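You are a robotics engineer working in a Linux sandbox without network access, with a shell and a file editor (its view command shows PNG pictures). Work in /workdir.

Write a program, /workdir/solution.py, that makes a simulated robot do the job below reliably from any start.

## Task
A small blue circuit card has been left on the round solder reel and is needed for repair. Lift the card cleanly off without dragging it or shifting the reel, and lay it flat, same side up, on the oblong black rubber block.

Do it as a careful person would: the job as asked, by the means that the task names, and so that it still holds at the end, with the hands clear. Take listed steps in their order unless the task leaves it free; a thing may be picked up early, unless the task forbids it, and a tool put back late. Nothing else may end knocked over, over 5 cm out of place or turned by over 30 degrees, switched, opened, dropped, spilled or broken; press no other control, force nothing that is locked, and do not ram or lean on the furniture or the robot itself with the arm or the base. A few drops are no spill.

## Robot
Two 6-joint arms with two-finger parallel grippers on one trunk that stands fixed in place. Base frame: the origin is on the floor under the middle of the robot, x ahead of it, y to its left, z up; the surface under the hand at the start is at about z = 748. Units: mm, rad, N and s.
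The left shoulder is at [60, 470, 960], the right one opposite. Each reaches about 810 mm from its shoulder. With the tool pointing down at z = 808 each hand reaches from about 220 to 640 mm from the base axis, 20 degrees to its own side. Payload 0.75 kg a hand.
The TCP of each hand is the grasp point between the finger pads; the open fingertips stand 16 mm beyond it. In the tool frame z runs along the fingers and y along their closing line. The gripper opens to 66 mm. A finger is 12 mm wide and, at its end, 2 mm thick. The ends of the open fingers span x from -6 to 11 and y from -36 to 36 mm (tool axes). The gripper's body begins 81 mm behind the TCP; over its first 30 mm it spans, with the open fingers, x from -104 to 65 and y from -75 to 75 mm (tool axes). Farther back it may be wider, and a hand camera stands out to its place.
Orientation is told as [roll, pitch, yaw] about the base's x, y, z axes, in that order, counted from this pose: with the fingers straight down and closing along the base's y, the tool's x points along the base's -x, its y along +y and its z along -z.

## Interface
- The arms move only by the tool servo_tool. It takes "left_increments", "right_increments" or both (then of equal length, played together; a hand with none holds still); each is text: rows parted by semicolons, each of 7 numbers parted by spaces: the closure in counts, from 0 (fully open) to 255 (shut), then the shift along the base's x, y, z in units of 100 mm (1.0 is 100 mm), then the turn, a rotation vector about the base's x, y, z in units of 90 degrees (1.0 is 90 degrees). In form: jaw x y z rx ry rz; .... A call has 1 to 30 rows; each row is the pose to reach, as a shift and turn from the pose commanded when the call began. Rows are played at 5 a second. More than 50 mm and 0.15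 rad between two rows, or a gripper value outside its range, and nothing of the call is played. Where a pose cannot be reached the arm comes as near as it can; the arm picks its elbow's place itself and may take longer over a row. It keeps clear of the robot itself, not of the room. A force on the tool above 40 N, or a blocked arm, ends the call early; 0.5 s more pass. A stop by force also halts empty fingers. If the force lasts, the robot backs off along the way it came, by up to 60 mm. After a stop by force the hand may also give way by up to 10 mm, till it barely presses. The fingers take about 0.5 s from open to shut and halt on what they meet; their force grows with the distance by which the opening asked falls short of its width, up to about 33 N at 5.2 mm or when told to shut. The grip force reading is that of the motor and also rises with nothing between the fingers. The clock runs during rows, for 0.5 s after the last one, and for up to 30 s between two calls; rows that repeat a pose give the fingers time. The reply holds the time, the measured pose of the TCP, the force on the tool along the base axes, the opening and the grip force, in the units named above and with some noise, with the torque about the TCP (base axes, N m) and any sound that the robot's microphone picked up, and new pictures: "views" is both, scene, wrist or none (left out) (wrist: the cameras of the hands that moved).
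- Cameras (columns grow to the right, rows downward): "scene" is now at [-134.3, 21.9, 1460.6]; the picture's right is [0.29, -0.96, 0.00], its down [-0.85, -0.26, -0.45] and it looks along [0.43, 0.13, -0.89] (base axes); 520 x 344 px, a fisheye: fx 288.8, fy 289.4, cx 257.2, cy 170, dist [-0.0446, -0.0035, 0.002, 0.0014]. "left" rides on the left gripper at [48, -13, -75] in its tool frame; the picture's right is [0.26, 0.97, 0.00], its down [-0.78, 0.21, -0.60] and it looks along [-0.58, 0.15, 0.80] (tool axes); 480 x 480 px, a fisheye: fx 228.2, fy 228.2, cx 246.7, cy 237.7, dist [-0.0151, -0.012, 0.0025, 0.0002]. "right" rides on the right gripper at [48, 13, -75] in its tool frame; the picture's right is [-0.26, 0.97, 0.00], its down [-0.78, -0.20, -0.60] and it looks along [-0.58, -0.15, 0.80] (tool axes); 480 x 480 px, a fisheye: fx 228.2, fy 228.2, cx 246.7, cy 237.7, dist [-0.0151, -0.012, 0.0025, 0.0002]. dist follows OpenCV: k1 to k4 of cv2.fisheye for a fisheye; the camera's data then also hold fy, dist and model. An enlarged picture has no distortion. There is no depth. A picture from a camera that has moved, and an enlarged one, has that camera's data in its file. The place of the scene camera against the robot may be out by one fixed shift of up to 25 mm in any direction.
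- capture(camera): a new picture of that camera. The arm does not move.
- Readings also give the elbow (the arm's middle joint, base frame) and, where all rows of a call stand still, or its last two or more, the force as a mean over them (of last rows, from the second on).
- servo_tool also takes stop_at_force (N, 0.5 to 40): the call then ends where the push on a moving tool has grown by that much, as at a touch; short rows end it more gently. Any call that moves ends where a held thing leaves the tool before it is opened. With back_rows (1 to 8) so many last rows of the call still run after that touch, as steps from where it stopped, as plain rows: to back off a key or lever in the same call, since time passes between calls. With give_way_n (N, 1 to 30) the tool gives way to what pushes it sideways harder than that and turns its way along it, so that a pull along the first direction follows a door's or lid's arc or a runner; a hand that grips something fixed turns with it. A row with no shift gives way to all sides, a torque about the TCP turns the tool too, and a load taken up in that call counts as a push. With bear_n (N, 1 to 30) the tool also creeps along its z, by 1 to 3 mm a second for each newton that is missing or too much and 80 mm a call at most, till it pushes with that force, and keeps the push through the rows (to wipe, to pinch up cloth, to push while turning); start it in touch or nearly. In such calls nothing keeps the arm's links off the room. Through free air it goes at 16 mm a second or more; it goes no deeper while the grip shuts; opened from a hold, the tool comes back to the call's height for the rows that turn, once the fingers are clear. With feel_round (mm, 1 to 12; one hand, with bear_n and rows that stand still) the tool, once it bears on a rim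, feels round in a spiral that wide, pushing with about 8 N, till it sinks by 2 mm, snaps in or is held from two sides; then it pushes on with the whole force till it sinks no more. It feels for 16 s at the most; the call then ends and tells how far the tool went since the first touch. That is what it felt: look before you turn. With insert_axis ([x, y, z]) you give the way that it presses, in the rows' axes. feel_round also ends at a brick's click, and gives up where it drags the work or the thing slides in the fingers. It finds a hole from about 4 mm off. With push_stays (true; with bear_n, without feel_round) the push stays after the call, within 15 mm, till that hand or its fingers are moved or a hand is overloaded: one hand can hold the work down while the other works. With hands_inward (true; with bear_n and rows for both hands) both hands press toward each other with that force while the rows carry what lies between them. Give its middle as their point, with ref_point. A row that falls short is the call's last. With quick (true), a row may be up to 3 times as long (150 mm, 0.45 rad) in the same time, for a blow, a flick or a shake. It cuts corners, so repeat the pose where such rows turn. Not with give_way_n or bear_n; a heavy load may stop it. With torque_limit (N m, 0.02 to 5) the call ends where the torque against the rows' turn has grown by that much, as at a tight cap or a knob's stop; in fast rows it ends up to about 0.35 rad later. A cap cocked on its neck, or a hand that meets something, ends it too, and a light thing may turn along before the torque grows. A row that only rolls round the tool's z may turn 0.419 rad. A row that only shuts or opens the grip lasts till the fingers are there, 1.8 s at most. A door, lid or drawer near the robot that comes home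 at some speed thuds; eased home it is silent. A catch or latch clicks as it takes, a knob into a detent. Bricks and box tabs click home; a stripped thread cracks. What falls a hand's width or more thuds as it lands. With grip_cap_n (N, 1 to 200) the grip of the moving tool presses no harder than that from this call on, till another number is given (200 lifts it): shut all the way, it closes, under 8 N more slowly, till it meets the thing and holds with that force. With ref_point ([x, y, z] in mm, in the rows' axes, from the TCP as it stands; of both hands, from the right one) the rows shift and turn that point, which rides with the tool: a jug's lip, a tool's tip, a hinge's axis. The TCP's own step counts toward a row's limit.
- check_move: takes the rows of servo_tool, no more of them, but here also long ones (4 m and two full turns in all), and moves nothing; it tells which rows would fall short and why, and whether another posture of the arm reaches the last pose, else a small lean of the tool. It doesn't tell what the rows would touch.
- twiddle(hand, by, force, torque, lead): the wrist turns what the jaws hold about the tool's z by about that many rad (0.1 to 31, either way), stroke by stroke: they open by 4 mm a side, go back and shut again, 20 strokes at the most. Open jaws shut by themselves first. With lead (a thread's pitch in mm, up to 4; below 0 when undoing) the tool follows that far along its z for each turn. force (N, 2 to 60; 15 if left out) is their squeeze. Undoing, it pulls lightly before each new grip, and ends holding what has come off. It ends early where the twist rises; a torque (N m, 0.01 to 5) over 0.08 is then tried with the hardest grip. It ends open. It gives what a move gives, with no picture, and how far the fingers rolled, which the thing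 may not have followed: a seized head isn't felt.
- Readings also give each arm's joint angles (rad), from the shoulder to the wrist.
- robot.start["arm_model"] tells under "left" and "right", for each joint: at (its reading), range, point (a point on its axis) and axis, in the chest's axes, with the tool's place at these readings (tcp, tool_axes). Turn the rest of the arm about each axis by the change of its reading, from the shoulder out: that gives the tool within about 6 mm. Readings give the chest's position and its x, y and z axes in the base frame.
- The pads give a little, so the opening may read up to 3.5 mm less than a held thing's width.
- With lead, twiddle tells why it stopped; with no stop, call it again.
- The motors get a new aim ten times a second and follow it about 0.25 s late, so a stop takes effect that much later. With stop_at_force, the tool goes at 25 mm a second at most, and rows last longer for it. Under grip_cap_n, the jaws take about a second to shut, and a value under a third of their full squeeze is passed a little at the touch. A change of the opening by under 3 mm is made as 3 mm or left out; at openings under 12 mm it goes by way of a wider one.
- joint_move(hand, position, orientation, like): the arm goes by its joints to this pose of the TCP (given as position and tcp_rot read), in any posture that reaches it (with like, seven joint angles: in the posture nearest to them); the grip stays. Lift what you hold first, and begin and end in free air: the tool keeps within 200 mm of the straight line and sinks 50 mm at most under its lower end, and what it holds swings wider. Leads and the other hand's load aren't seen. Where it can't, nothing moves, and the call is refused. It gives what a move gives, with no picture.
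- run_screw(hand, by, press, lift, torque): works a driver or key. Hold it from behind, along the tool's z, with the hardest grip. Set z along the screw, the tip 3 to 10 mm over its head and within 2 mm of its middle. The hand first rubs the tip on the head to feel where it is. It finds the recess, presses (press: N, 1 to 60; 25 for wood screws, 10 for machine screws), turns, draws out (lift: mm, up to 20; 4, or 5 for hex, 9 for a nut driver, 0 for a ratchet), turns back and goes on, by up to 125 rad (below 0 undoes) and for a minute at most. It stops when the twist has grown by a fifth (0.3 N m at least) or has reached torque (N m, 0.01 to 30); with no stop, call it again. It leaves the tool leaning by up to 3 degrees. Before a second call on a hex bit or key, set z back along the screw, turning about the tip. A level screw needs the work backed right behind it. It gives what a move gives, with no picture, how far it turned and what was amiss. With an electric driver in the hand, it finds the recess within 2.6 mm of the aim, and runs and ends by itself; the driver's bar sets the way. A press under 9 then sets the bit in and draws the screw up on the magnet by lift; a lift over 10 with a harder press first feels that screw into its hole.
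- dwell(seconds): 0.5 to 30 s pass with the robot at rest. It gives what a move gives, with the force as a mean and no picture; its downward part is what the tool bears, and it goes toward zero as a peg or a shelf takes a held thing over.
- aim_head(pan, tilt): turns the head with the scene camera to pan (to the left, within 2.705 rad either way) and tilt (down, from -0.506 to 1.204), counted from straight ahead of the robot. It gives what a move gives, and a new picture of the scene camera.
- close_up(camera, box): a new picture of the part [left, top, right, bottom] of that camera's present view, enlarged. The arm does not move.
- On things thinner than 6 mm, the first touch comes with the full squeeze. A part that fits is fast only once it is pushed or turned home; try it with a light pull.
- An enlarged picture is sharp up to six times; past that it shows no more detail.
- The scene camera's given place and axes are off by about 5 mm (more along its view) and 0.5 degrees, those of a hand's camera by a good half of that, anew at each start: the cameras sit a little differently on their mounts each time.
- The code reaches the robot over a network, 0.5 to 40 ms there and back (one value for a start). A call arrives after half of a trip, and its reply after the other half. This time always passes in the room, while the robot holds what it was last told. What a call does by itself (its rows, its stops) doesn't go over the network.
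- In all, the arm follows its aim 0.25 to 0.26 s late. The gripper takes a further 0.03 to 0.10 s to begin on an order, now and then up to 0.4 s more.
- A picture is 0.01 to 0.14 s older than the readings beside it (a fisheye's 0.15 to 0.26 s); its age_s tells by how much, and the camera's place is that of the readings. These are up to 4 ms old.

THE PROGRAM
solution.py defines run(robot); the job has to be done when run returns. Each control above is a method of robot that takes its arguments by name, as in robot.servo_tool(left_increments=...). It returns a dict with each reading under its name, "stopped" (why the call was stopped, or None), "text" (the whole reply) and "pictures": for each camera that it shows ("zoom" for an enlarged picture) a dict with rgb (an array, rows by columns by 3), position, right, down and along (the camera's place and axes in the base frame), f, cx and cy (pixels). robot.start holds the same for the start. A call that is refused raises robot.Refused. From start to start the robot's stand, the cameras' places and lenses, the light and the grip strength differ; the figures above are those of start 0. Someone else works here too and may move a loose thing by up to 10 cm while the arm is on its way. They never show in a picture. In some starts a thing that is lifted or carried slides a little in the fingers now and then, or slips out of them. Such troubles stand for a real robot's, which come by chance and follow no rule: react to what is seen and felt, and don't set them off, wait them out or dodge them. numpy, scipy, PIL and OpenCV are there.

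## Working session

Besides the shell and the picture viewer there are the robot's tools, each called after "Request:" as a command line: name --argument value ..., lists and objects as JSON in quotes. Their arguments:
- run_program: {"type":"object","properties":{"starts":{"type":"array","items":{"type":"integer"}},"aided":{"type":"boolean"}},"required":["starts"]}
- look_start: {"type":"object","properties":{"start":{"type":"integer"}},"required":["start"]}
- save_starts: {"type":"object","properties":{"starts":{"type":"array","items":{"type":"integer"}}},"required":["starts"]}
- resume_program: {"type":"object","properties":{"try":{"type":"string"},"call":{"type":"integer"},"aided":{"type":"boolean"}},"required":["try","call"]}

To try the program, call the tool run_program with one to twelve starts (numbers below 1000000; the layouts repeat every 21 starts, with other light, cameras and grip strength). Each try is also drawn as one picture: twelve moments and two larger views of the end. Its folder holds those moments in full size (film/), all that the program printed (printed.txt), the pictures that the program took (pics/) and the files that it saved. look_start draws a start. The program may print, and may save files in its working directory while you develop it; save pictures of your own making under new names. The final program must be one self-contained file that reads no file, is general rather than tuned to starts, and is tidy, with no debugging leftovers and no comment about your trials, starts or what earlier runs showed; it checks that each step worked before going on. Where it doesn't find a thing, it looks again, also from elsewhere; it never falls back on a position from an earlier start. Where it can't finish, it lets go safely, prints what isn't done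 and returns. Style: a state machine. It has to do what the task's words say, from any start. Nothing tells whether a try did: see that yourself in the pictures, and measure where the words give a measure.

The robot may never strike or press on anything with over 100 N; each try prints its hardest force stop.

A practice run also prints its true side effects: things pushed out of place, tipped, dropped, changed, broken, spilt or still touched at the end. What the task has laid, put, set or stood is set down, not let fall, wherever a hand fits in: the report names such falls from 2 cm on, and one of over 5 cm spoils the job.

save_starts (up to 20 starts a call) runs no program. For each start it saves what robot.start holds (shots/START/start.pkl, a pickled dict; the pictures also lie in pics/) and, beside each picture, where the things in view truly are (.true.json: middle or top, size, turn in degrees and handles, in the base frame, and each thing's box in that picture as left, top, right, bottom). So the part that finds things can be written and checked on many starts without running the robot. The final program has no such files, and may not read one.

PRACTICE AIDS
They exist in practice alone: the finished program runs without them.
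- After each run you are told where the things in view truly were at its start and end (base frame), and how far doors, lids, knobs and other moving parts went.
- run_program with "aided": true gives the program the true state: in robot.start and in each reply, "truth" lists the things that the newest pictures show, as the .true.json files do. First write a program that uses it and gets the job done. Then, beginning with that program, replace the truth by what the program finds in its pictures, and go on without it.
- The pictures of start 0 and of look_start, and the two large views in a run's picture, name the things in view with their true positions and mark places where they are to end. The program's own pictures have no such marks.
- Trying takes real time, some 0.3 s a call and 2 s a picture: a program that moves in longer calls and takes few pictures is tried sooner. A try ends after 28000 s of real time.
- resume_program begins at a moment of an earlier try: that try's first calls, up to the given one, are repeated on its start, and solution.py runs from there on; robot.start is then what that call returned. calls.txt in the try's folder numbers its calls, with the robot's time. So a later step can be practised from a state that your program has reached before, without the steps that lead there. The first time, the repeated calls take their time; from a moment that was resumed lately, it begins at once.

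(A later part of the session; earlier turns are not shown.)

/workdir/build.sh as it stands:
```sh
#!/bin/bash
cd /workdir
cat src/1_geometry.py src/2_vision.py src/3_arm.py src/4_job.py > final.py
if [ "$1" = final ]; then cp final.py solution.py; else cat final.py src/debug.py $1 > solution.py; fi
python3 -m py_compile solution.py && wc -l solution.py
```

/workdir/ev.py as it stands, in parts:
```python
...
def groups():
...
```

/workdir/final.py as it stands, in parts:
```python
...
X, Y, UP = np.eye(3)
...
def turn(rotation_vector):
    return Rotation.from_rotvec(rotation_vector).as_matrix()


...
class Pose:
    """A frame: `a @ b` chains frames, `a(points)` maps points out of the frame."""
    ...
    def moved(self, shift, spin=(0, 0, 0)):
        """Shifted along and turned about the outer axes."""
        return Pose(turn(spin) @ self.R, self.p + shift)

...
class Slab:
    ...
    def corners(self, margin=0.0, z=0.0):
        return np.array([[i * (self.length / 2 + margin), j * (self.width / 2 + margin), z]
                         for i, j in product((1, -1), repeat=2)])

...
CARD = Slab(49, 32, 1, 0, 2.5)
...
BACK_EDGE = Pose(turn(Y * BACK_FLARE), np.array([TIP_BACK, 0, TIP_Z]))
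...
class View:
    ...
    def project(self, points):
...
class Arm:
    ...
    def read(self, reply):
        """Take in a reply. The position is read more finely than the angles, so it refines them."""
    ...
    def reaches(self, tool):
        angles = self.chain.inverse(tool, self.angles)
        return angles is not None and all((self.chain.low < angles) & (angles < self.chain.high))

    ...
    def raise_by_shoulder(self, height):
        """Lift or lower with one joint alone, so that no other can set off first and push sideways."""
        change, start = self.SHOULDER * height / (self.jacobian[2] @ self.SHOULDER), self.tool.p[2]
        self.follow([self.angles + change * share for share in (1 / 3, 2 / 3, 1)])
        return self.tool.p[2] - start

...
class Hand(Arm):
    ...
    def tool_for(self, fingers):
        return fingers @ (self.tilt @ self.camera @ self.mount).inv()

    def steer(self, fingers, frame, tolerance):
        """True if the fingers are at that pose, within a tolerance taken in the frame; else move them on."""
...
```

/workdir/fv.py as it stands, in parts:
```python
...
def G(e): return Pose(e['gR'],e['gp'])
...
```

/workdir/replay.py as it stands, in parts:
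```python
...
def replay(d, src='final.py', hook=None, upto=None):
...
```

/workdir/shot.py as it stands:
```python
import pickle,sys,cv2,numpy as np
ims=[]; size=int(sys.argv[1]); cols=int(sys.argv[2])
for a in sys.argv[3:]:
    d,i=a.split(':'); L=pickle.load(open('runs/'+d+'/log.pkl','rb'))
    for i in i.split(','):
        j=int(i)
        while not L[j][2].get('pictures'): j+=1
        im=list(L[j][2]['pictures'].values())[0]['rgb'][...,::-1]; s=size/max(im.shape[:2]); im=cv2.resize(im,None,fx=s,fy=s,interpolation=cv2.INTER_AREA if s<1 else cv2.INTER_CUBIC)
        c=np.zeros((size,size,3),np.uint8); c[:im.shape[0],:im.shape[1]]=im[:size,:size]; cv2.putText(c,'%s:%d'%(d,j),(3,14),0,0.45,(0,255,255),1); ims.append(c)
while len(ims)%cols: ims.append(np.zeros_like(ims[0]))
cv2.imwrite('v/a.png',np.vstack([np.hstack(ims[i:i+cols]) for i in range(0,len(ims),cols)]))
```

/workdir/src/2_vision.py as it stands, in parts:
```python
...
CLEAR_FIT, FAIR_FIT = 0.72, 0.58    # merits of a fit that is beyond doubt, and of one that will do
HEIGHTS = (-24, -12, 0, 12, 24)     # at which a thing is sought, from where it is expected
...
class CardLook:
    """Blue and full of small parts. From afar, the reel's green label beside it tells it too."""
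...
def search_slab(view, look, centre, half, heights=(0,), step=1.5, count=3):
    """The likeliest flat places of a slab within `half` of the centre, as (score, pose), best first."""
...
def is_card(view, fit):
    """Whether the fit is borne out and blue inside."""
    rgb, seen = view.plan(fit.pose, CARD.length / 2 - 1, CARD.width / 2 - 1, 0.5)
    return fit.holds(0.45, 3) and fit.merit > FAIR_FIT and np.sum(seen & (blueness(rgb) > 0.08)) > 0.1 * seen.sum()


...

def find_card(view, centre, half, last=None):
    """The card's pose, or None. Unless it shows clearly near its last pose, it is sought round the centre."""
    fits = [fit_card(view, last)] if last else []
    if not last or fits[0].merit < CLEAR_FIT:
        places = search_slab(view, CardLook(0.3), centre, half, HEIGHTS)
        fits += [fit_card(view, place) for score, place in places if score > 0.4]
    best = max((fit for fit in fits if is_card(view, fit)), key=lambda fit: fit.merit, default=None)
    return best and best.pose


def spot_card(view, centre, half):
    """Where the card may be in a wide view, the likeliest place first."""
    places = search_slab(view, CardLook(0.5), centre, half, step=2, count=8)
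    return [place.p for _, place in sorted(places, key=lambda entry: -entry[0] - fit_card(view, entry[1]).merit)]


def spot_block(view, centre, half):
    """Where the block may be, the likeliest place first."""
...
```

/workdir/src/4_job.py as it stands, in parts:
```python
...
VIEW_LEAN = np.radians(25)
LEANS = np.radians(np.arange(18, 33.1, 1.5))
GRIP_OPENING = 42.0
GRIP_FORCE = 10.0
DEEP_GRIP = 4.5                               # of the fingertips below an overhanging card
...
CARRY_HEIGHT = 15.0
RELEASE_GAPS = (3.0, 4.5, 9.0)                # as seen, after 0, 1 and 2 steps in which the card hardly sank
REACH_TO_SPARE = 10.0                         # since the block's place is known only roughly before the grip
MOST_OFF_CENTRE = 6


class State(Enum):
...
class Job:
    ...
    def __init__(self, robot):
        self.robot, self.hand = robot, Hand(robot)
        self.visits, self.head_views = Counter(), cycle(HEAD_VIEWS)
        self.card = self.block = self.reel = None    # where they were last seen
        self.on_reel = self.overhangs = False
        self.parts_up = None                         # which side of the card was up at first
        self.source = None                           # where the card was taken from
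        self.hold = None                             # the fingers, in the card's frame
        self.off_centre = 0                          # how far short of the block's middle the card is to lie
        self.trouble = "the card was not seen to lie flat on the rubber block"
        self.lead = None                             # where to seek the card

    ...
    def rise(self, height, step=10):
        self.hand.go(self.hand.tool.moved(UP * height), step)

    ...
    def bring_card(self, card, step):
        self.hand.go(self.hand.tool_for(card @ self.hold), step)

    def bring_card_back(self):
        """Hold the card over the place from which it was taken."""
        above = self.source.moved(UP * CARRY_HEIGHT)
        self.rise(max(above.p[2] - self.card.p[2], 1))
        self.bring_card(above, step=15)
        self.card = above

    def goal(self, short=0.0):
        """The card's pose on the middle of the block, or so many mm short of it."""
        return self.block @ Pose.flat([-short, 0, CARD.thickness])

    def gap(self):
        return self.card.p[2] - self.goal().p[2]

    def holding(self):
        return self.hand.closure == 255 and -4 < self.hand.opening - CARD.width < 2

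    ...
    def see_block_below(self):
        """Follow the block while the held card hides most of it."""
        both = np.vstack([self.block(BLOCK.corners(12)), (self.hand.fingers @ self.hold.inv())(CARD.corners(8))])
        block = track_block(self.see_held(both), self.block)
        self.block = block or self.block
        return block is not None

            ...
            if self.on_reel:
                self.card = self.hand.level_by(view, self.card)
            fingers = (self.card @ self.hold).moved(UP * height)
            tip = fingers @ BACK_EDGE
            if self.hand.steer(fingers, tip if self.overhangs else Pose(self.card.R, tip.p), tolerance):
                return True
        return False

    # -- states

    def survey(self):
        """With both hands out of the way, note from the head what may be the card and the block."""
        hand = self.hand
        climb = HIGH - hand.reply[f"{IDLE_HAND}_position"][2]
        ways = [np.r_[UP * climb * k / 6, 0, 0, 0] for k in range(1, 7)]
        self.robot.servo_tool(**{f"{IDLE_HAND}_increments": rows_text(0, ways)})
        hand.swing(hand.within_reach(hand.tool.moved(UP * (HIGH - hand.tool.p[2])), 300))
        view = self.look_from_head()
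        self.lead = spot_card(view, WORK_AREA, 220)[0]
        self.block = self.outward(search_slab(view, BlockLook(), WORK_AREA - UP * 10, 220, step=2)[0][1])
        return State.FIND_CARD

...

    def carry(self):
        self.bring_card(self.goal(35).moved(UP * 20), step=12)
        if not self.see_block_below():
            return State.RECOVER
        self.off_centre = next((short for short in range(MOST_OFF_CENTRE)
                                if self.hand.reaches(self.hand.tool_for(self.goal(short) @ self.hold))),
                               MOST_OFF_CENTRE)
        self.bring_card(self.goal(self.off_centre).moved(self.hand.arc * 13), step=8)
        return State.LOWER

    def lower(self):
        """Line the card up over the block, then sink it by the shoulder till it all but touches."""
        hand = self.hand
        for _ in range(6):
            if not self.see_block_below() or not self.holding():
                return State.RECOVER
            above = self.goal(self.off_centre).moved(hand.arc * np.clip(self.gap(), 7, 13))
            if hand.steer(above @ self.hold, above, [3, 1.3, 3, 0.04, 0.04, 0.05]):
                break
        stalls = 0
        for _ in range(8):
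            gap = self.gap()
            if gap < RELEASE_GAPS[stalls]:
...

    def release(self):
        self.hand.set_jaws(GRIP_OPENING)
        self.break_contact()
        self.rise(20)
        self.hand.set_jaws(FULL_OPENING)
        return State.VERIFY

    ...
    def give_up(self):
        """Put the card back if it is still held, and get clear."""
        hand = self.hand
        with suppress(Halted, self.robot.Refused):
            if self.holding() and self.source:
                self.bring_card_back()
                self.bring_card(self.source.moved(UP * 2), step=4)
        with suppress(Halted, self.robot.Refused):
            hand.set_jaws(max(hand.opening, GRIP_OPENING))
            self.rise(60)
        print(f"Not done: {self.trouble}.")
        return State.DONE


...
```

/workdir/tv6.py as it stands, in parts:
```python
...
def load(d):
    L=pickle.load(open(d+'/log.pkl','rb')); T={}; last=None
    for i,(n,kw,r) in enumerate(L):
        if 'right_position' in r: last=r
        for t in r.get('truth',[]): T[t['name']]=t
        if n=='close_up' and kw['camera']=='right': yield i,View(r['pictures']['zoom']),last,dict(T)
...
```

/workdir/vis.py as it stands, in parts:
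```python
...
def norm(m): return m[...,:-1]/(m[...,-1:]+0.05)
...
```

View /workdir/v/a.png

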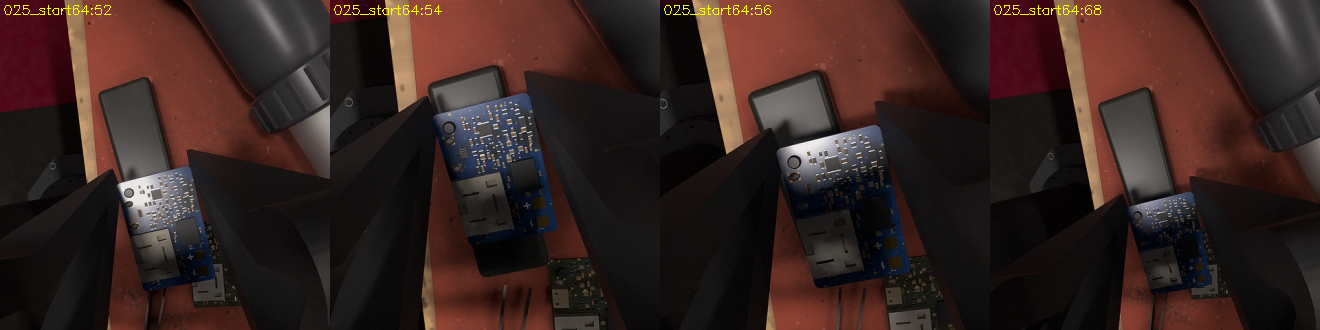

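```bash
cd /workdir && python3 - <<'EOF'
p='src/4_job.py'
s=open(p).read()

s=s.replace('''LEANS = np.radians(np.arange(18, 33.1, 1.5))
''','''LEANS = np.radians(np.arange(18, 33.1, 1.5))
MOST_LEAN = np.radians(36)                    # beyond this the gripper's body comes too near the bench
''')
s=s.replace("MOST_OFF_CENTRE = 6\n","MOST_OFF_CENTRE = 10\n")
s=s.replace('''        self.off_centre = 0                          # how far short of the block's middle the card is to lie
''','')

old=s[s.index("    def bring_card_back(self):"):s.index("    def goal(self, short=0.0):")]
new='''    def eased(self, card):
        """That pose of the held card, changed no more than is needed to bring it within reach.

        First the fingers lean more, so that the card's near end hangs down; then they stop short.
        """
        most = MOST_LEAN - np.arctan2(self.hold.R[0, 2], -self.hold.R[2, 2])
        for tip, short in (*product(np.arange(0, most, 0.02), [0]), *product([most], range(MOST_OFF_CENTRE + 1))):
            pose = card @ Pose(turn(-Y * tip), np.array([-short, 0, abs(tip) * CARD.length / 2]))
            if self.hand.reaches(self.hand.tool_for(pose @ self.hold)):
                break
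        return pose

    def bring_card_back(self):
        """Hold the card over the place from which it was taken."""
        above = self.eased(self.source.moved(UP * CARRY_HEIGHT))
        self.rise(max(above.p[2] - self.card.p[2], 1))
        self.bring_card(above, step=15)
        self.card = above

'''
s=s.replace(old,new)
s=s.replace('''    def gap(self):
        return self.card.p[2] - self.goal().p[2]

''','')

s=s.replace('''    # -- states
''','''    def line_up_over_block(self):
        """True if the fingertips are beside the block, or will sink past its edges; else steer them so."""
        height = (self.hand.fingers @ BACK_EDGE).p[2] - self.block.p[2]
        above = self.eased(self.goal()).moved(self.hand.arc * height)
        above.p[2] = self.card.p[2] + max(3 - height, 0)
        fingers = above @ self.hold
        return height < 1 or self.hand.steer(fingers, Pose(self.block.R, (fingers @ BACK_EDGE).p),
                                             [3.5, 1.3, 3, 0.04, 0.05, 0.05])

    # -- states
''')

old=s[s.index("    def carry(self):"):s.index("    def release(self):")]
new='''    def carry(self):
        self.bring_card(self.eased(self.goal(35).moved(UP * 20)), step=12)
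        if not self.see_block_below():
            return State.RECOVER
        self.bring_card(self.eased(self.goal()).moved(self.hand.arc * 13), step=8)
        return State.LOWER

    def lower(self):
        """Keep the card lined up over the block, and sink it by the shoulder till it all but touches."""
        stalls = steerings = 0
        while stalls < len(RELEASE_GAPS) and self.see_block_below() and self.holding():
            gap = self.card.p[2] - self.goal().p[2]
            if gap < RELEASE_GAPS[stalls]:
                return State.RELEASE
            if steerings < 6 and not self.line_up_over_block():
                stalls, steerings = 0, steerings + 1
                continue
            step = max(gap - 8, min(gap - 2, 3))
            stalls = stalls + 1 if self.hand.raise_by_shoulder(-step) > -0.4 * step else 0
        return State.RECOVER

'''
s=s.replace(old,new)
s=s.replace("self.bring_card(self.source.moved(UP * 2), step=4)","self.bring_card(self.eased(self.source.moved(UP * 2)), step=4)")
open(p,'w').write(s)
EOF
./build.sh; python3 shot.py 400 3 025_start64:6,12,16
```

```text
1203 solution.py
```

View /workdir/v/a.png

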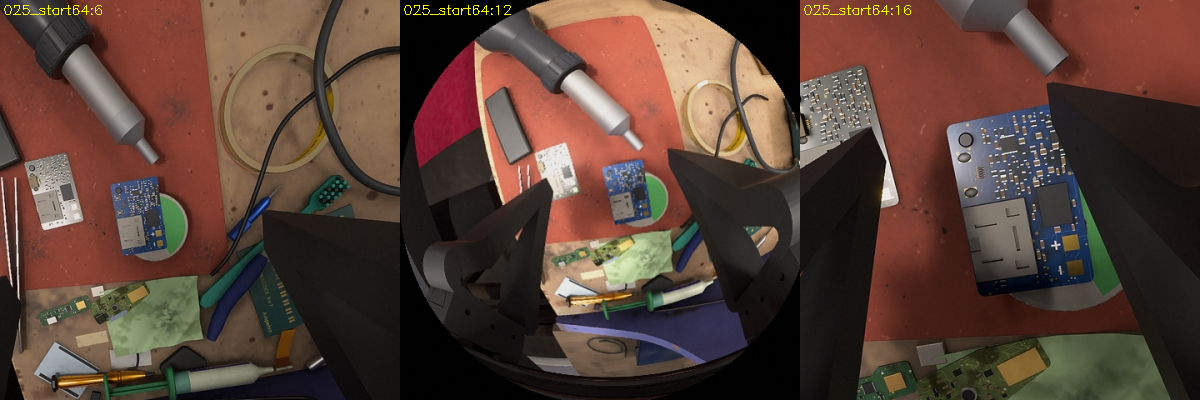

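```bash
cd /workdir && cat replay.py | head -40; cat ev2.py | head -50
```

```text
"""Replay a logged run through the current source (as long as the calls agree) and collect fit_card inputs."""
import pickle,sys,copy,numpy as np,cv2
def replay(d, src='final.py', hook=None, upto=None):
    G={}
    exec(open(src).read(),G)
    L=pickle.load(open('runs/'+d+'/log.pkl','rb'))
    class End(Exception): pass
    class R:
        class Refused(Exception): pass
        start=L[0][2]; i=0
        def __getattr__(s,name):
            def call(**kw):
                s.i+=1
                if s.i>=len(L) or L[s.i][0]!=name or (upto and s.i>upto): raise End
                return L[s.i][2]
            return call
    r=R(); r.i=0
    if hook: hook(G,r)
    try: G['Job'](r).run()
    except End: pass
    return G,r,L
def collect(d,src='final.py'):
    out=[]
    def hook(G,r):
        f=G['fit_card']
        def g(view,guess):
            import inspect
            res=f(view,guess)
            st=[x.function for x in inspect.stack()[1:8]]
            out.append(dict(run=d,i=r.i,rgb=view.rgb.astype(np.uint8),R=view.pose.R,p=view.pose.p,focal=view.focal,centre=view.centre,fisheye=view.fisheye,hidden=view.hidden.copy(),gR=guess.R,gp=guess.p,res=None if res is None else (res.R,res.p),stack=st))
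            return res
        G['fit_card']=g
    G,r,L=replay(d,src,hook)
    return out,r.i,len(L)
if __name__=='__main__':
    import glob,multiprocessing as mp
    ds=[d[5:] for p in sys.argv[2:] for d in sorted(glob.glob('runs/%s*'%p))]
    with mp.Pool(8) as P: res=P.map(collect,ds)
    for d,(o,i,n) in zip(ds,res): print(d,len(o),i,n)
    pickle.dump([x for o,_,_ in res for x in o],open(sys.argv[1],'wb'))
exec(open('ev.py').read().split("def groups")[0])
import multiprocessing as mp,time
Gs=pickle.load(open('groups.pkl','rb'))
def one(k):
    g=Gs[k]; v=mk(g); t=time.time()
    c=find_card(v,G(g).p,120) if g['kind']=='far' else find_card(v,G(g).p,50,G(g))
    return None if c is None else (c.R,c.p), time.time()-t, None if c is None else fit_card(v,c).share
if __name__=='__main__':
    with mp.Pool(2) as P: res=P.map(one,range(len(Gs)),8)
    pickle.dump(res,open('res2.pkl','wb')); last=None; diffs=[]
    for k,(g,(c,t,sh)) in enumerate(zip(Gs,res)):
        old=g['old'] and Pose(*g['old']); c=c and Pose(*c)
        if old and c:
            w=old.way_to(c.facing(old.R[:,0])); d=(np.linalg.norm(w[:3]),np.degrees(np.linalg.norm(w[3:])))
            diffs.append(d)
            if d[0]<(3 if g['kind']=='far' else 1.2) and d[1]<(4 if g['kind']=='far' else 2.5): continue
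        if not old and not c: continue
        n=[ncc(face(mk(g),x),g['tpl']) if x else -1 for x in (old,c)]
        if g['run']=='020_start1' and g['i']>180: continue
        print(k,g['run'],g['i'],g['kind'],'ncc %.2f -> %.2f'%tuple(n),'slope',*['%.0f'%np.degrees(x.slope) if x else '-' for x in (old,c)],g.get('truth',{}).get('tilt'),'share',sh and round(sh,2),'t%.1f'%t)
    print(np.percentile(diffs,[50,90],axis=0).round(3).tolist(), np.mean([r[1] for r in res]))
```

```bash
cd /workdir && cat > r64.py <<'EOF'
from replay import *
np.set_printoptions(precision=2,suppress=True)
def hook(G,r):
    f=G['fit_card']; ss=G['search_slab']
    def g(view,guess):
        res=f(view,guess)
        if r.i==16:
            print('guess',guess.p,round(np.degrees(guess.yaw)),'->',res.pose.p,round(np.degrees(res.pose.yaw)),'slope %.1f share %.2f'%(np.degrees(res.pose.slope),res.share),res.agreeing,res.in_view,G['is_card'](view,res))
            for p in view.project(res.pose(G['CARD'].corners())): pass
            im=cv2.cvtColor(view.rgb.astype(np.uint8),cv2.COLOR_RGB2BGR); im[view.hidden>0]//=2
            for P,c in ((guess,(0,255,255)),(res.pose,(0,0,255))):
                cv2.polylines(im,[view.project(P(G['CARD'].corners()))[[0,1,3,2]].astype(np.int32)],True,c,1)
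            ims.append(cv2.resize(im,(330,330),interpolation=cv2.INTER_AREA))
        return res
    def s(*a,**k):
        o=ss(*a,**k)
        if r.i==16: print([(round(x,2),p.p,round(np.degrees(p.yaw))) for x,p in o])
        return o
    G['fit_card']=g; G['search_slab']=s
ims=[]
replay('025_start64',hook=hook,upto=16)
cv2.imwrite('v/a.png',np.hstack(ims))
EOF
python3 r64.py
```

```text
guess [434.09  23.64 799.99] 86 -> [433.99  24.55 804.75] 86 slope 4.8 share 0.42 [22. 22.  0. 17.] [28. 28. 45. 45.] False
[(0.98, array([441.06,  23.89, 811.99]), 78), (0.79, array([434.17,  -0.71, 775.99]), 174), (0.63, array([445.54,  35.8 , 775.99]), 174)]
guess [441.06  23.89 811.99] 78 -> [441.21  23.97 804.88] 84 slope 0.7 share 0.81 [25. 27. 26. 16.] [25. 28. 45. 18.] True
guess [434.17  -0.71 775.99] 174 -> [434.03   0.24 774.35] 174 slope 0.3 share 0.17 [ 0. 22.  0.  3.] [28. 28. 45. 45.] False
guess [445.54  35.8  775.99] 174 -> [444.13  35.91 763.18] 174 slope 0.9 share 0.82 [28.  0. 22. 35.] [28.  0. 41. 35.] True
APPROACH was halted: the card is not where it was
```

View /workdir/v/a.png

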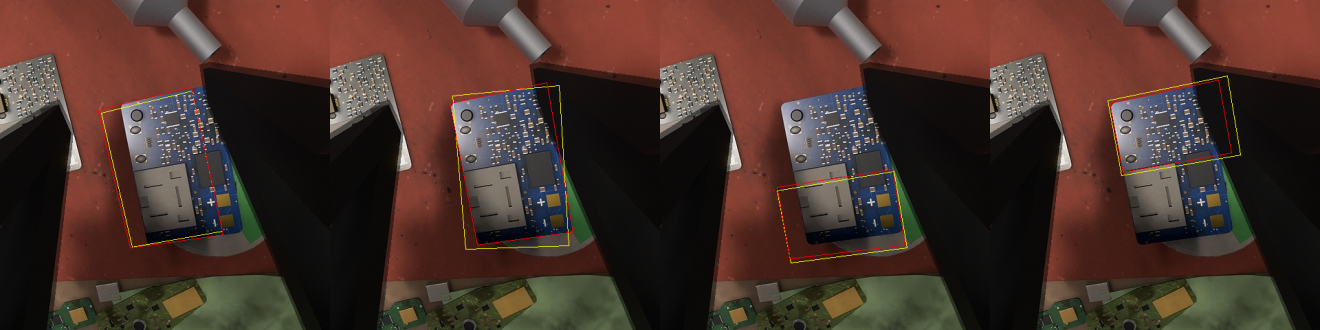

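```bash
cd /workdir && cp res2.pkl res2_old.pkl && python3 - <<'EOF'
p='src/2_vision.py'
s=open(p).read()
old=s[s.index("def find_card(view, centre, half, last=None):"):s.index("def spot_card(")]
new='''def find_card(view, centre, half, last=None):
    """The card's pose, or None. It is tried at its last pose, then at the likeliest places round the centre."""
    def guesses():
        if last:
            yield last
        yield from (place for score, place in search_slab(view, CardLook(0.3), centre, half, HEIGHTS) if score > 0.4)

    fair = []
    for fit in (fit_card(view, guess) for guess in guesses()):
        if is_card(view, fit):
            if fit.merit > CLEAR_FIT:
                return fit.pose
            fair.append(fit)
    return max(fair, key=lambda fit: fit.merit).pose if fair else None


'''
s=s.replace(old,new)
open(p,'w').write(s)
EOF
./build.sh; head -12 ev.py | cut -c1-200; nproc; timeout 560 python3 ev2.py > ev2.out; tail -1 ev2.out; python3 - <<'EOF'
import pickle,numpy as np
a=pickle.load(open('/workdir/res2_old.pkl','rb')); b=pickle.load(open('/workdir/res2.pkl','rb')); G=pickle.load(open('/workdir/groups.pkl','rb'))
print(len(a),len(b))
for k,(x,y) in enumerate(zip(a,b)):
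    if (x[0] is None)!=(y[0] is None) or x[0] is not None and np.linalg.norm(x[0][1]-y[0][1])>1.5: print(k,G[k]['run'],G[k]['i'],G[k]['kind'],x[0] and x[0][1].round(1),x[2],y[0] and y[0][1].round(1),y[2])
EOF
```

```text
1209 solution.py
exec(open('fv.py').read())
import collections
def face(view,card):
    rgb,seen=view.plan(card,23,14.5,0.5); L=np.log(rgb.mean(-1)+20)
    return (cv2.GaussianBlur(L,(0,0),1)-cv2.GaussianBlur(L,(0,0),4)),seen
def ncc(a,b):
    best=-1
    for (A,s) in (a,(a[0][::-1,::-1],a[1][::-1,::-1])):
        m=s&b[1]
        if m.sum()>100: best=max(best,np.corrcoef(A[m],b[0][m])[0,1])
    return best
def groups():
2
[[0.001, 0.007], [0.035, 0.134]] 0.1330246030197978
823 823
```

```bash
cd /workdir && python3 - <<'EOF'
p='src/4_job.py'
s=open(p).read()
s=s.replace('''        while stalls < len(RELEASE_GAPS) and self.see_block_below() and self.holding():
''','''        for _ in range(20):
            if stalls == len(RELEASE_GAPS) or not self.see_block_below() or not self.holding():
                break
''')
open(p,'w').write(s)
EOF
./build.sh
```

```text
1211 solution.py
```

Request:
run_program --starts '[64,70,52,67,71,55]'

```text
start 64: the program ran to its end; ended at 65 s after 52 calls; force stops 0; side effects: none; picture: runs/026_start64/film.png
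truly, at the start (base frame, mm): blue spare phone board middle [430.0, 34.0, 788.0], turned -92.0 degrees; black hard rubber block middle [335.0, 125.0, 766.0], turned -80.0 degrees; solder reel middle [437.0, 26.0, 775.0], turned -90.0 degrees; microscope head middle [376.0, 310.0, 939.0], slid to -0.3 (shut -20.0, open 30.0); zoom knob middle [345.0, 315.0, 947.0], turned to 60.0 degrees (shut 0.0, open 240.0); focus knob middle [515.0, 291.0, 863.0], turned to -3.2 degrees (shut -200.0, open 300.0); ring lamp dial middle [328.0, 317.0, 866.0], turned to 0.0 degrees (shut 0.0, open 180.0); microscope middle [425.0, 399.0, 895.0], turned -98.0 degrees; lid middle [376.0, 377.0, 787.0], turned -90.0 degrees; green tip cleaner tin middle [376.0, 377.0, 781.0], turned -90.0 degrees; spares box lid middle [605.0, 399.0, 838.0], turned to -0.0 degrees (shut 0.0, open 100.0); white coded backlight module middle [359.0, 348.0, 761.0], turned -98.0 degrees; red test probe middle [322.0, 423.0, 779.0], turned -111.0 degrees; hot-air gun middle [378.0, 189.0, 789.0], turned -61.0 degrees; steel tweezers leaf middle [323.0, 5.0, 767.0], turned to -0.0 degrees (shut 0.0, open 4.0); steel tweezers middle [330.0, 14.0, 767.0], turned 77.0 degrees
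truly, at the end (base frame, mm): blue spare phone board middle [334.0, 127.0, 772.0], turned -79.0 degrees; black hard rubber block middle [335.0, 125.0, 766.0], turned -80.0 degrees; solder reel middle [437.0, 26.0, 775.0], turned -90.0 degrees; hot-air gun middle [379.0, 188.0, 789.0], turned -61.0 degrees; burnt charging port middle [358.0, 74.0, 765.0], turned -89.0 degrees; red silicone mat middle [400.0, 102.0, 761.0], turned -90.0 degrees; phone board middle [371.0, 64.0, 764.0], turned -89.0 degrees; microscope head middle [376.0, 310.0, 939.0], slid to -0.3 (shut -20.0, open 30.0); zoom knob middle [345.0, 315.0, 947.0], turned to 60.0 degrees (shut 0.0, open 240.0); ring lamp dial middle [328.0, 317.0, 866.0], turned to 0.0 degrees (shut 0.0, open 180.0); steel tweezers leaf middle [323.0, 5.0, 767.0], turned to -0.0 degrees (shut 0.0, open 4.0); steel tweezers middle [330.0, 14.0, 767.0], turned 77.0 degrees; small shield can middle [385.0, -15.0, 761.0], turned -90.0 degrees; narrow charging board middle [355.0, -26.0, 762.0], turned -171.0 degrees; scrap microphone board middle [401.0, -28.0, 763.0], turned -162.0 degrees; focus knob middle [515.0, 291.0, 863.0], turned to -3.2 degrees (shut -200.0, open 300.0)
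truly, parts that move: microscope head slides from -20 (shut) to 30 (open) mm: -0.3 at the start, -0.3 to -0.3 on the way, -0.3 at the end; zoom knob turns from 0 (shut) to 240 (open) degrees: 60 at the start, 60 to 60 on the way, 60 at the end; focus knob turns from -200 (shut) to 300 (open) degrees: -3.2 at the start, -3.2 to -3.2 on the way, -3.2 at the end; ring lamp dial turns from 0 (shut) to 180 (open) degrees: 0 at the start, 0 to 0 on the way, 0 at the end; spares box lid turns from 0 (shut) to 100 (open) degrees: -0 at the start, -0 to -0 on the way, -0 at the end; steel tweezers leaf turns from 0 (shut) to 4 (open) degrees: -0 at the start, -0 to -0 on the way, -0 at the end; syringe plunger slides from 0 (shut) to 45 (open) mm: 0 at the start, 0 to 0 on the way, 0 at the end
The card lies flat on the block.

start 70: the program ran to its end; ended at 70 s after 57 calls; force stops 0; side effects: none; picture: runs/026_start70/film.png
truly, at the start (base frame, mm): blue spare phone board middle [429.0, 34.0, 788.0], turned -92.0 degrees; black hard rubber block middle [335.0, 125.0, 766.0], turned -80.0 degrees; solder reel middle [437.0, 26.0, 775.0], turned -90.0 degrees; microscope head middle [376.0, 310.0, 939.0], slid to -0.3 (shut -20.0, open 30.0); zoom knob middle [345.0, 315.0, 947.0], turned to 60.0 degrees (shut 0.0, open 240.0); syringe plunger middle [400.0, -98.0, 780.0], slid to 0.0 (shut 0.0, open 45.0); gold screwdriver middle [373.0, -89.0, 767.0], turned -9.0 degrees; hot-air gun middle [378.0, 189.0, 789.0], turned -61.0 degrees; focus knob middle [515.0, 291.0, 863.0], turned to -3.2 degrees (shut -200.0, open 300.0); small phone display middle [344.0, -78.0, 761.0], turned -136.0 degrees; cream paper strip middle [371.0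, -54.0, 760.0], its own corners [[358.0, -49.0, 760.0], [358.0, -59.0, 760.0], [384.0, -59.0, 760.0], [384.0, -49.0, 760.0]], 100% lying open; narrow charging board middle [355.0, -26.0, 762.0], turned -171.0 degrees; steel tweezers middle [330.0, 14.0, 767.0], turned 77.0 degrees; grey rubber boot middle [362.0, -107.0, 762.0], turned -115.0 degrees; steel tweezers leaf middle [323.0, 5.0, 767.0], turned to -0.0 degrees (shut 0.0, open 4.0); scrap microphone board middle [401.0, -28.0, 763.0], turned -162.0 degrees
truly, at the end (base frame, mm): blue spare phone board middle [335.0, 125.0, 772.0], turned -80.0 degrees; black hard rubber block middle [335.0, 125.0, 766.0], turned -80.0 degrees; solder reel middle [437.0, 26.0, 775.0], turned -90.0 degrees; hot-air gun middle [379.0, 188.0, 789.0], turned -61.0 degrees; burnt charging port middle [358.0, 74.0, 765.0], turned -89.0 degrees; phone board middle [371.0, 64.0, 764.0], turned -89.0 degrees; red silicone mat middle [400.0, 102.0, 761.0], turned -90.0 degrees; steel tweezers leaf middle [323.0, 5.0, 767.0], turned to -0.0 degrees (shut 0.0, open 4.0); steel tweezers middle [330.0, 14.0, 767.0], turned 77.0 degrees; microscope head middle [376.0, 310.0, 939.0], slid to -0.3 (shut -20.0, open 30.0); zoom knob middle [345.0, 315.0, 947.0], turned to 60.0 degrees (shut 0.0, open 240.0); ring lamp dial middle [328.0, 317.0, 866.0], turned to 0.0 degrees (shut 0.0, open 180.0); small shield can middle [385.0, -15.0, 761.0], turned -90.0 degrees; narrow charging board middle [355.0, -26.0, 762.0], turned -171.0 degrees; scrap microphone board middle [401.0, -28.0, 763.0], turned -162.0 degrees; cream paper strip middle [371.0, -54.0, 760.0], its own corners [[358.0, -49.0, 760.0], [358.0, -59.0, 760.0], [384.0, -59.0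, 760.0], [384.0, -49.0, 760.0]], 100% lying open
truly, parts that move: microscope head slides from -20 (shut) to 30 (open) mm: -0.3 at the start, -0.3 to -0.3 on the way, -0.3 at the end; zoom knob turns from 0 (shut) to 240 (open) degrees: 60 at the start, 60 to 60 on the way, 60 at the end; syringe plunger slides from 0 (shut) to 45 (open) mm: 0 at the start, 0 to 0 on the way, 0 at the end; focus knob turns from -200 (shut) to 300 (open) degrees: -3.2 at the start, -3.2 to -3.2 on the way, -3.2 at the end; steel tweezers leaf turns from 0 (shut) to 4 (open) degrees: -0 at the start, -0 to -0 on the way, -0 at the end; ring lamp dial turns from 0 (shut) to 180 (open) degrees: 0 at the start, 0 to 0 on the way, 0 at the end
The card lies flat on the block.

start 52: the program ran to its end; ended at 136 s after 104 calls; force stops 0; side effects: none; picture: runs/026_start52/film.png
truly, at the start (base frame, mm): blue spare phone board middle [429.0, 34.0, 788.0], turned -92.0 degrees; black hard rubber block middle [335.0, 125.0, 766.0], turned -80.0 degrees; solder reel middle [437.0, 26.0, 775.0], turned -90.0 degrees; zoom knob middle [345.0, 315.0, 947.0], turned to 60.0 degrees (shut 0.0, open 240.0); microscope head middle [376.0, 310.0, 939.0], slid to -0.3 (shut -20.0, open 30.0); ring lamp dial middle [328.0, 317.0, 866.0], turned to 0.0 degrees (shut 0.0, open 180.0); focus knob middle [515.0, 291.0, 863.0], turned to -3.2 degrees (shut -200.0, open 300.0); hot-air gun middle [378.0, 189.0, 789.0], turned -61.0 degrees; steel tweezers leaf middle [323.0, 5.0, 767.0], turned to -0.0 degrees (shut 0.0, open 4.0); steel tweezers middle [330.0, 14.0, 767.0], turned 77.0 degrees; narrow charging board middle [355.0, -26.0, 762.0], turned -171.0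 degrees; small phone display middle [344.0, -78.0, 761.0], turned -136.0 degrees; gold screwdriver middle [373.0, -89.0, 767.0], turned -9.0 degrees; syringe plunger middle [400.0, -98.0, 780.0], slid to 0.0 (shut 0.0, open 45.0); microscope middle [425.0, 399.0, 895.0], turned -98.0 degrees; cream paper strip middle [371.0, -54.0, 760.0], its own corners [[358.0, -49.0, 760.0], [358.0, -59.0, 760.0], [384.0, -59.0, 760.0], [384.0, -49.0, 760.0]], 100% lying open
truly, at the end (base frame, mm): blue spare phone board middle [336.0, 125.0, 772.0], turned -79.0 degrees; black hard rubber block middle [335.0, 125.0, 766.0], turned -80.0 degrees; solder reel middle [443.0, 24.0, 775.0], turned -90.0 degrees; burnt charging port middle [359.0, 73.0, 765.0], turned -89.0 degrees; hot-air gun middle [379.0, 188.0, 789.0], turned -61.0 degrees; phone board middle [371.0, 64.0, 764.0], turned -89.0 degrees; red silicone mat middle [400.0, 101.0, 761.0], turned -90.0 degrees; steel tweezers leaf middle [323.0, 5.0, 767.0], turned to -0.0 degrees (shut 0.0, open 4.0); steel tweezers middle [330.0, 13.0, 767.0], turned 77.0 degrees; zoom knob middle [345.0, 315.0, 947.0], turned to 60.0 degrees (shut 0.0, open 240.0); microscope head middle [376.0, 310.0, 939.0], slid to -0.3 (shut -20.0, open 30.0); ring lamp dial middle [328.0, 317.0, 866.0], turned to 0.0 degrees (shut 0.0, open 180.0); small shield can middle [385.0, -15.0, 761.0], turned -90.0 degrees; narrow charging board middle [355.0, -26.0, 762.0], turned -171.0 degrees; scrap microphone board middle [401.0, -28.0, 763.0], turned -162.0 degrees; cream paper strip middle [371.0, -54.0, 760.0], its own corners [[358.0, -49.0, 760.0], [358.0, -59.0, 760.0], [384.0, -59.0, 760.0], [384.0, -49.0, 760.0]], 100% lying open
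truly, parts that move: zoom knob turns from 0 (shut) to 240 (open) degrees: 60 at the start, 60 to 60 on the way, 60 at the end; microscope head slides from -20 (shut) to 30 (open) mm: -0.3 at the start, -0.3 to -0.3 on the way, -0.3 at the end; ring lamp dial turns from 0 (shut) to 180 (open) degrees: 0 at the start, 0 to 0 on the way, 0 at the end; focus knob turns from -200 (shut) to 300 (open) degrees: -3.2 at the start, -3.2 to -3.2 on the way, -3.2 at the end; steel tweezers leaf turns from 0 (shut) to 4 (open) degrees: -0 at the start, -0 to -0 on the way, -0 at the end; syringe plunger slides from 0 (shut) to 45 (open) mm: 0 at the start, 0 to 0 on the way, 0 at the end
FIND_BLOCK was halted: stopped in row 7 (right hand): the held thing left the tool; the commanded pose is now the measured one
The card lies flat on the block.

start 67: the program ran to its end; ended at 64 s after 51 calls; force stops 0; side effects: none; picture: runs/026_start67/film.png
truly, at the start (base frame, mm): blue spare phone board middle [430.0, 34.0, 788.0], turned -92.0 degrees; black hard rubber block middle [335.0, 125.0, 766.0], turned -80.0 degrees; solder reel middle [437.0, 26.0, 775.0], turned -90.0 degrees; microscope head middle [376.0, 310.0, 939.0], slid to -0.3 (shut -20.0, open 30.0); zoom knob middle [345.0, 315.0, 947.0], turned to 60.0 degrees (shut 0.0, open 240.0); syringe plunger middle [400.0, -98.0, 780.0], slid to 0.0 (shut 0.0, open 45.0); gold screwdriver middle [373.0, -89.0, 767.0], turned -9.0 degrees; focus knob middle [515.0, 291.0, 863.0], turned to -3.2 degrees (shut -200.0, open 300.0); small phone display middle [344.0, -78.0, 761.0], turned -136.0 degrees; grey rubber boot middle [362.0, -107.0, 762.0], turned -115.0 degrees; cream paper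 strip middle [371.0, -54.0, 760.0], its own corners [[358.0, -49.0, 760.0], [358.0, -59.0, 760.0], [384.0, -59.0, 760.0], [384.0, -49.0, 760.0]], 100% lying open; narrow charging board middle [355.0, -26.0, 762.0], turned -171.0 degrees; paper scrap middle [399.0, -78.0, 760.0], its own corners [[383.0, -67.0, 760.0], [381.0, -84.0, 760.0], [415.0, -88.0, 760.0], [417.0, -71.0, 760.0]], 100% lying open; steel tweezers middle [330.0, 14.0, 767.0], turned 77.0 degrees; steel tweezers leaf middle [323.0, 5.0, 767.0], turned to -0.0 degrees (shut 0.0, open 4.0); scrap microphone board middle [401.0, -28.0, 763.0], turned -162.0 degrees
truly, at the end (base frame, mm): blue spare phone board middle [334.0, 125.0, 772.0], turned -80.0 degrees; black hard rubber block middle [335.0, 125.0, 766.0], turned -80.0 degrees; solder reel middle [437.0, 26.0, 775.0], turned -90.0 degrees; hot-air gun middle [379.0, 188.0, 789.0], turned -61.0 degrees; burnt charging port middle [358.0, 74.0, 765.0], turned -89.0 degrees; red silicone mat middle [400.0, 102.0, 761.0], turned -90.0 degrees; phone board middle [371.0, 64.0, 764.0], turned -89.0 degrees; microscope head middle [376.0, 310.0, 939.0], slid to -0.3 (shut -20.0, open 30.0); zoom knob middle [345.0, 315.0, 947.0], turned to 60.0 degrees (shut 0.0, open 240.0); ring lamp dial middle [328.0, 317.0, 866.0], turned to 0.0 degrees (shut 0.0, open 180.0); steel tweezers leaf middle [323.0, 5.0, 767.0], turned to -0.0 degrees (shut 0.0, open 4.0); steel tweezers middle [330.0, 14.0, 767.0], turned 77.0 degrees; small shield can middle [385.0, -15.0, 761.0], turned -90.0 degrees; narrow charging board middle [355.0, -26.0, 762.0], turned -171.0 degrees; scrap microphone board middle [401.0, -28.0, 763.0], turned -162.0 degrees; cream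 paper strip middle [371.0, -54.0, 760.0], its own corners [[358.0, -49.0, 760.0], [358.0, -59.0, 760.0], [384.0, -59.0, 760.0], [384.0, -49.0, 760.0]], 100% lying open
truly, parts that move: microscope head slides from -20 (shut) to 30 (open) mm: -0.3 at the start, -0.3 to -0.3 on the way, -0.3 at the end; zoom knob turns from 0 (shut) to 240 (open) degrees: 60 at the start, 60 to 60 on the way, 60 at the end; syringe plunger slides from 0 (shut) to 45 (open) mm: 0 at the start, 0 to 0 on the way, 0 at the end; focus knob turns from -200 (shut) to 300 (open) degrees: -3.2 at the start, -3.2 to -3.2 on the way, -3.2 at the end; steel tweezers leaf turns from 0 (shut) to 4 (open) degrees: -0 at the start, -0 to -0 on the way, -0 at the end; spares box lid turns from 0 (shut) to 100 (open) degrees: -0 at the start, -0 to -0 on the way, -0 at the end; ring lamp dial turns from 0 (shut) to 180 (open) degrees: 0 at the start, 0 to 0 on the way, 0 at the end
The card lies flat on the block.

start 71: the program ran to its end; ended at 62 s after 51 calls; force stops 0; side effects: none; picture: runs/026_start71/film.png
truly, at the start (base frame, mm): blue spare phone board middle [430.0, -16.0, 788.0], turned -92.0 degrees; black hard rubber block middle [335.0, 75.0, 766.0], turned -80.0 degrees; solder reel middle [437.0, -24.0, 775.0], turned -90.0 degrees; microscope head middle [376.0, 260.0, 938.0], slid to -1.3 (shut -20.0, open 30.0); zoom knob middle [345.0, 265.0, 946.0], turned to 60.0 degrees (shut 0.0, open 240.0); focus knob middle [515.0, 241.0, 863.0], turned to -12.7 degrees (shut -200.0, open 300.0); ring lamp dial middle [328.0, 267.0, 865.0], turned to 0.0 degrees (shut 0.0, open 180.0); microscope middle [425.0, 349.0, 895.0], turned -98.0 degrees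; hot-air gun middle [378.0, 139.0, 789.0], turned -61.0 degrees; lid middle [376.0, 327.0, 787.0], turned -90.0 degrees; green tip cleaner tin middle [376.0, 327.0, 781.0], turned -90.0 degrees; white coded backlight module middle [359.0, 298.0, 761.0], turned -98.0 degrees; spares box lid middle [605.0, 349.0, 838.0], turned to -0.0 degrees (shut 0.0, open 100.0); red silicone mat middle [400.0, 52.0, 761.0], turned -90.0 degrees; red test probe middle [322.0, 373.0, 779.0], turned -111.0 degrees; white cable offcut middle [286.0, 373.0, 778.0]
truly, at the end (base frame, mm): blue spare phone board middle [335.0, 75.0, 772.0], turned -80.0 degrees; black hard rubber block middle [335.0, 75.0, 766.0], turned -80.0 degrees; solder reel middle [436.0, -24.0, 775.0], turned -90.0 degrees; hot-air gun middle [379.0, 138.0, 789.0], turned -61.0 degrees; burnt charging port middle [358.0, 24.0, 765.0], turned -89.0 degrees; red silicone mat middle [400.0, 52.0, 761.0], turned -90.0 degrees; phone board middle [371.0, 14.0, 764.0], turned -89.0 degrees; microscope head middle [376.0, 260.0, 938.0], slid to -1.3 (shut -20.0, open 30.0); zoom knob middle [345.0, 265.0, 946.0], turned to 60.0 degrees (shut 0.0, open 240.0); ring lamp dial middle [328.0, 267.0, 865.0], turned to 0.0 degrees (shut 0.0, open 180.0); steel tweezers leaf middle [323.0, -45.0, 767.0], turned to -0.0 degrees (shut 0.0, open 4.0); steel tweezers middle [330.0, -36.0, 767.0], turned 77.0 degrees; small shield can middle [385.0, -65.0, 761.0], turned -90.0 degrees; narrow charging board middle [355.0, -76.0, 762.0], turned -171.0 degrees; scrap microphone board middle [401.0, -78.0, 763.0], turned -162.0 degrees; focus knob middle [515.0, 241.0, 863.0], turned to -12.7 degrees (shut -200.0, open 300.0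)
truly, parts that move: microscope head slides from -20 (shut) to 30 (open) mm: -1.3 at the start, -1.3 to -1.3 on the way, -1.3 at the end; zoom knob turns from 0 (shut) to 240 (open) degrees: 60 at the start, 60 to 60 on the way, 60 at the end; focus knob turns from -200 (shut) to 300 (open) degrees: -12.7 at the start, -12.7 to -12.7 on the way, -12.7 at the end; ring lamp dial turns from 0 (shut) to 180 (open) degrees: 0 at the start, 0 to 0 on the way, 0 at the end; spares box lid turns from 0 (shut) to 100 (open) degrees: -0 at the start, -0 to -0 on the way, -0 at the end; steel tweezers leaf turns from 0 (shut) to 4 (open) degrees: -0 at the start, -0 to -0 on the way, -0 at the end; syringe plunger slides from 0 (shut) to 45 (open) mm: 0 at the start, 0 to 0 on the way, 0 at the end
The card lies flat on the block.

start 55: the program ran to its end; ended at 62 s after 51 calls; force stops 0; side effects: none; picture: runs/026_start55/film.png
truly, at the start (base frame, mm): blue spare phone board middle [430.0, -16.0, 788.0], turned -92.0 degrees; black hard rubber block middle [335.0, 75.0, 766.0], turned -80.0 degrees; solder reel middle [437.0, -24.0, 775.0], turned -90.0 degrees; zoom knob middle [345.0, 265.0, 947.0], turned to 60.0 degrees (shut 0.0, open 240.0); microscope head middle [376.0, 260.0, 939.0], slid to -0.3 (shut -20.0, open 30.0); ring lamp dial middle [328.0, 267.0, 866.0], turned to 0.0 degrees (shut 0.0, open 180.0); syringe plunger middle [400.0, -148.0, 780.0], slid to 0.0 (shut 0.0, open 45.0); gold screwdriver middle [373.0, -139.0, 767.0], turned -9.0 degrees; small phone display middle [344.0, -128.0, 761.0], turned -136.0 degrees; grey rubber boot middle [362.0, -157.0, 762.0], turned -115.0 degrees; cream paper strip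 middle [371.0, -104.0, 760.0], its own corners [[358.0, -99.0, 760.0], [358.0, -109.0, 760.0], [384.0, -109.0, 760.0], [384.0, -99.0, 760.0]], 100% lying open; narrow charging board middle [355.0, -76.0, 762.0], turned -171.0 degrees; paper scrap middle [399.0, -128.0, 760.0], its own corners [[383.0, -117.0, 760.0], [381.0, -134.0, 760.0], [415.0, -138.0, 760.0], [417.0, -121.0, 760.0]], 100% lying open; steel tweezers middle [330.0, -36.0, 767.0], turned 77.0 degrees; steel tweezers leaf middle [323.0, -45.0, 767.0], turned to -0.0 degrees (shut 0.0, open 4.0); scrap microphone board middle [401.0, -78.0, 763.0], turned -162.0 degrees
truly, at the end (base frame, mm): blue spare phone board middle [335.0, 75.0, 772.0], turned -80.0 degrees; black hard rubber block middle [335.0, 75.0, 766.0], turned -80.0 degrees; solder reel middle [436.0, -23.0, 775.0], turned -90.0 degrees; hot-air gun middle [379.0, 138.0, 789.0], turned -61.0 degrees; burnt charging port middle [358.0, 24.0, 765.0], turned -89.0 degrees; red silicone mat middle [400.0, 52.0, 761.0], turned -90.0 degrees; phone board middle [371.0, 14.0, 764.0], turned -89.0 degrees; microscope head middle [376.0, 260.0, 939.0], slid to -0.3 (shut -20.0, open 30.0); zoom knob middle [345.0, 265.0, 947.0], turned to 60.0 degrees (shut 0.0, open 240.0); ring lamp dial middle [328.0, 267.0, 866.0], turned to 0.0 degrees (shut 0.0, open 180.0); steel tweezers leaf middle [323.0, -45.0, 767.0], turned to -0.0 degrees (shut 0.0, open 4.0); steel tweezers middle [330.0, -36.0, 767.0], turned 77.0 degrees; small shield can middle [385.0, -65.0, 761.0], turned -90.0 degrees; narrow charging board middle [355.0, -76.0, 762.0], turned -171.0 degrees; scrap microphone board middle [401.0, -78.0, 763.0], turned -162.0 degrees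; focus knob middle [515.0, 241.0, 863.0], turned to -3.2 degrees (shut -200.0, open 300.0)
truly, parts that move: zoom knob turns from 0 (shut) to 240 (open) degrees: 60 at the start, 60 to 60 on the way, 60 at the end; microscope head slides from -20 (shut) to 30 (open) mm: -0.3 at the start, -0.3 to -0.3 on the way, -0.3 at the end; ring lamp dial turns from 0 (shut) to 180 (open) degrees: 0 at the start, 0 to 0 on the way, 0 at the end; syringe plunger slides from 0 (shut) to 45 (open) mm: 0 at the start, 0 to 0 on the way, 0 at the end; steel tweezers leaf turns from 0 (shut) to 4 (open) degrees: -0 at the start, -0 to -0 on the way, -0 at the end; focus knob turns from -200 (shut) to 300 (open) degrees: -3.2 at the start, -3.2 to -3.2 on the way, -3.2 at the end
The card lies flat on the block.
```

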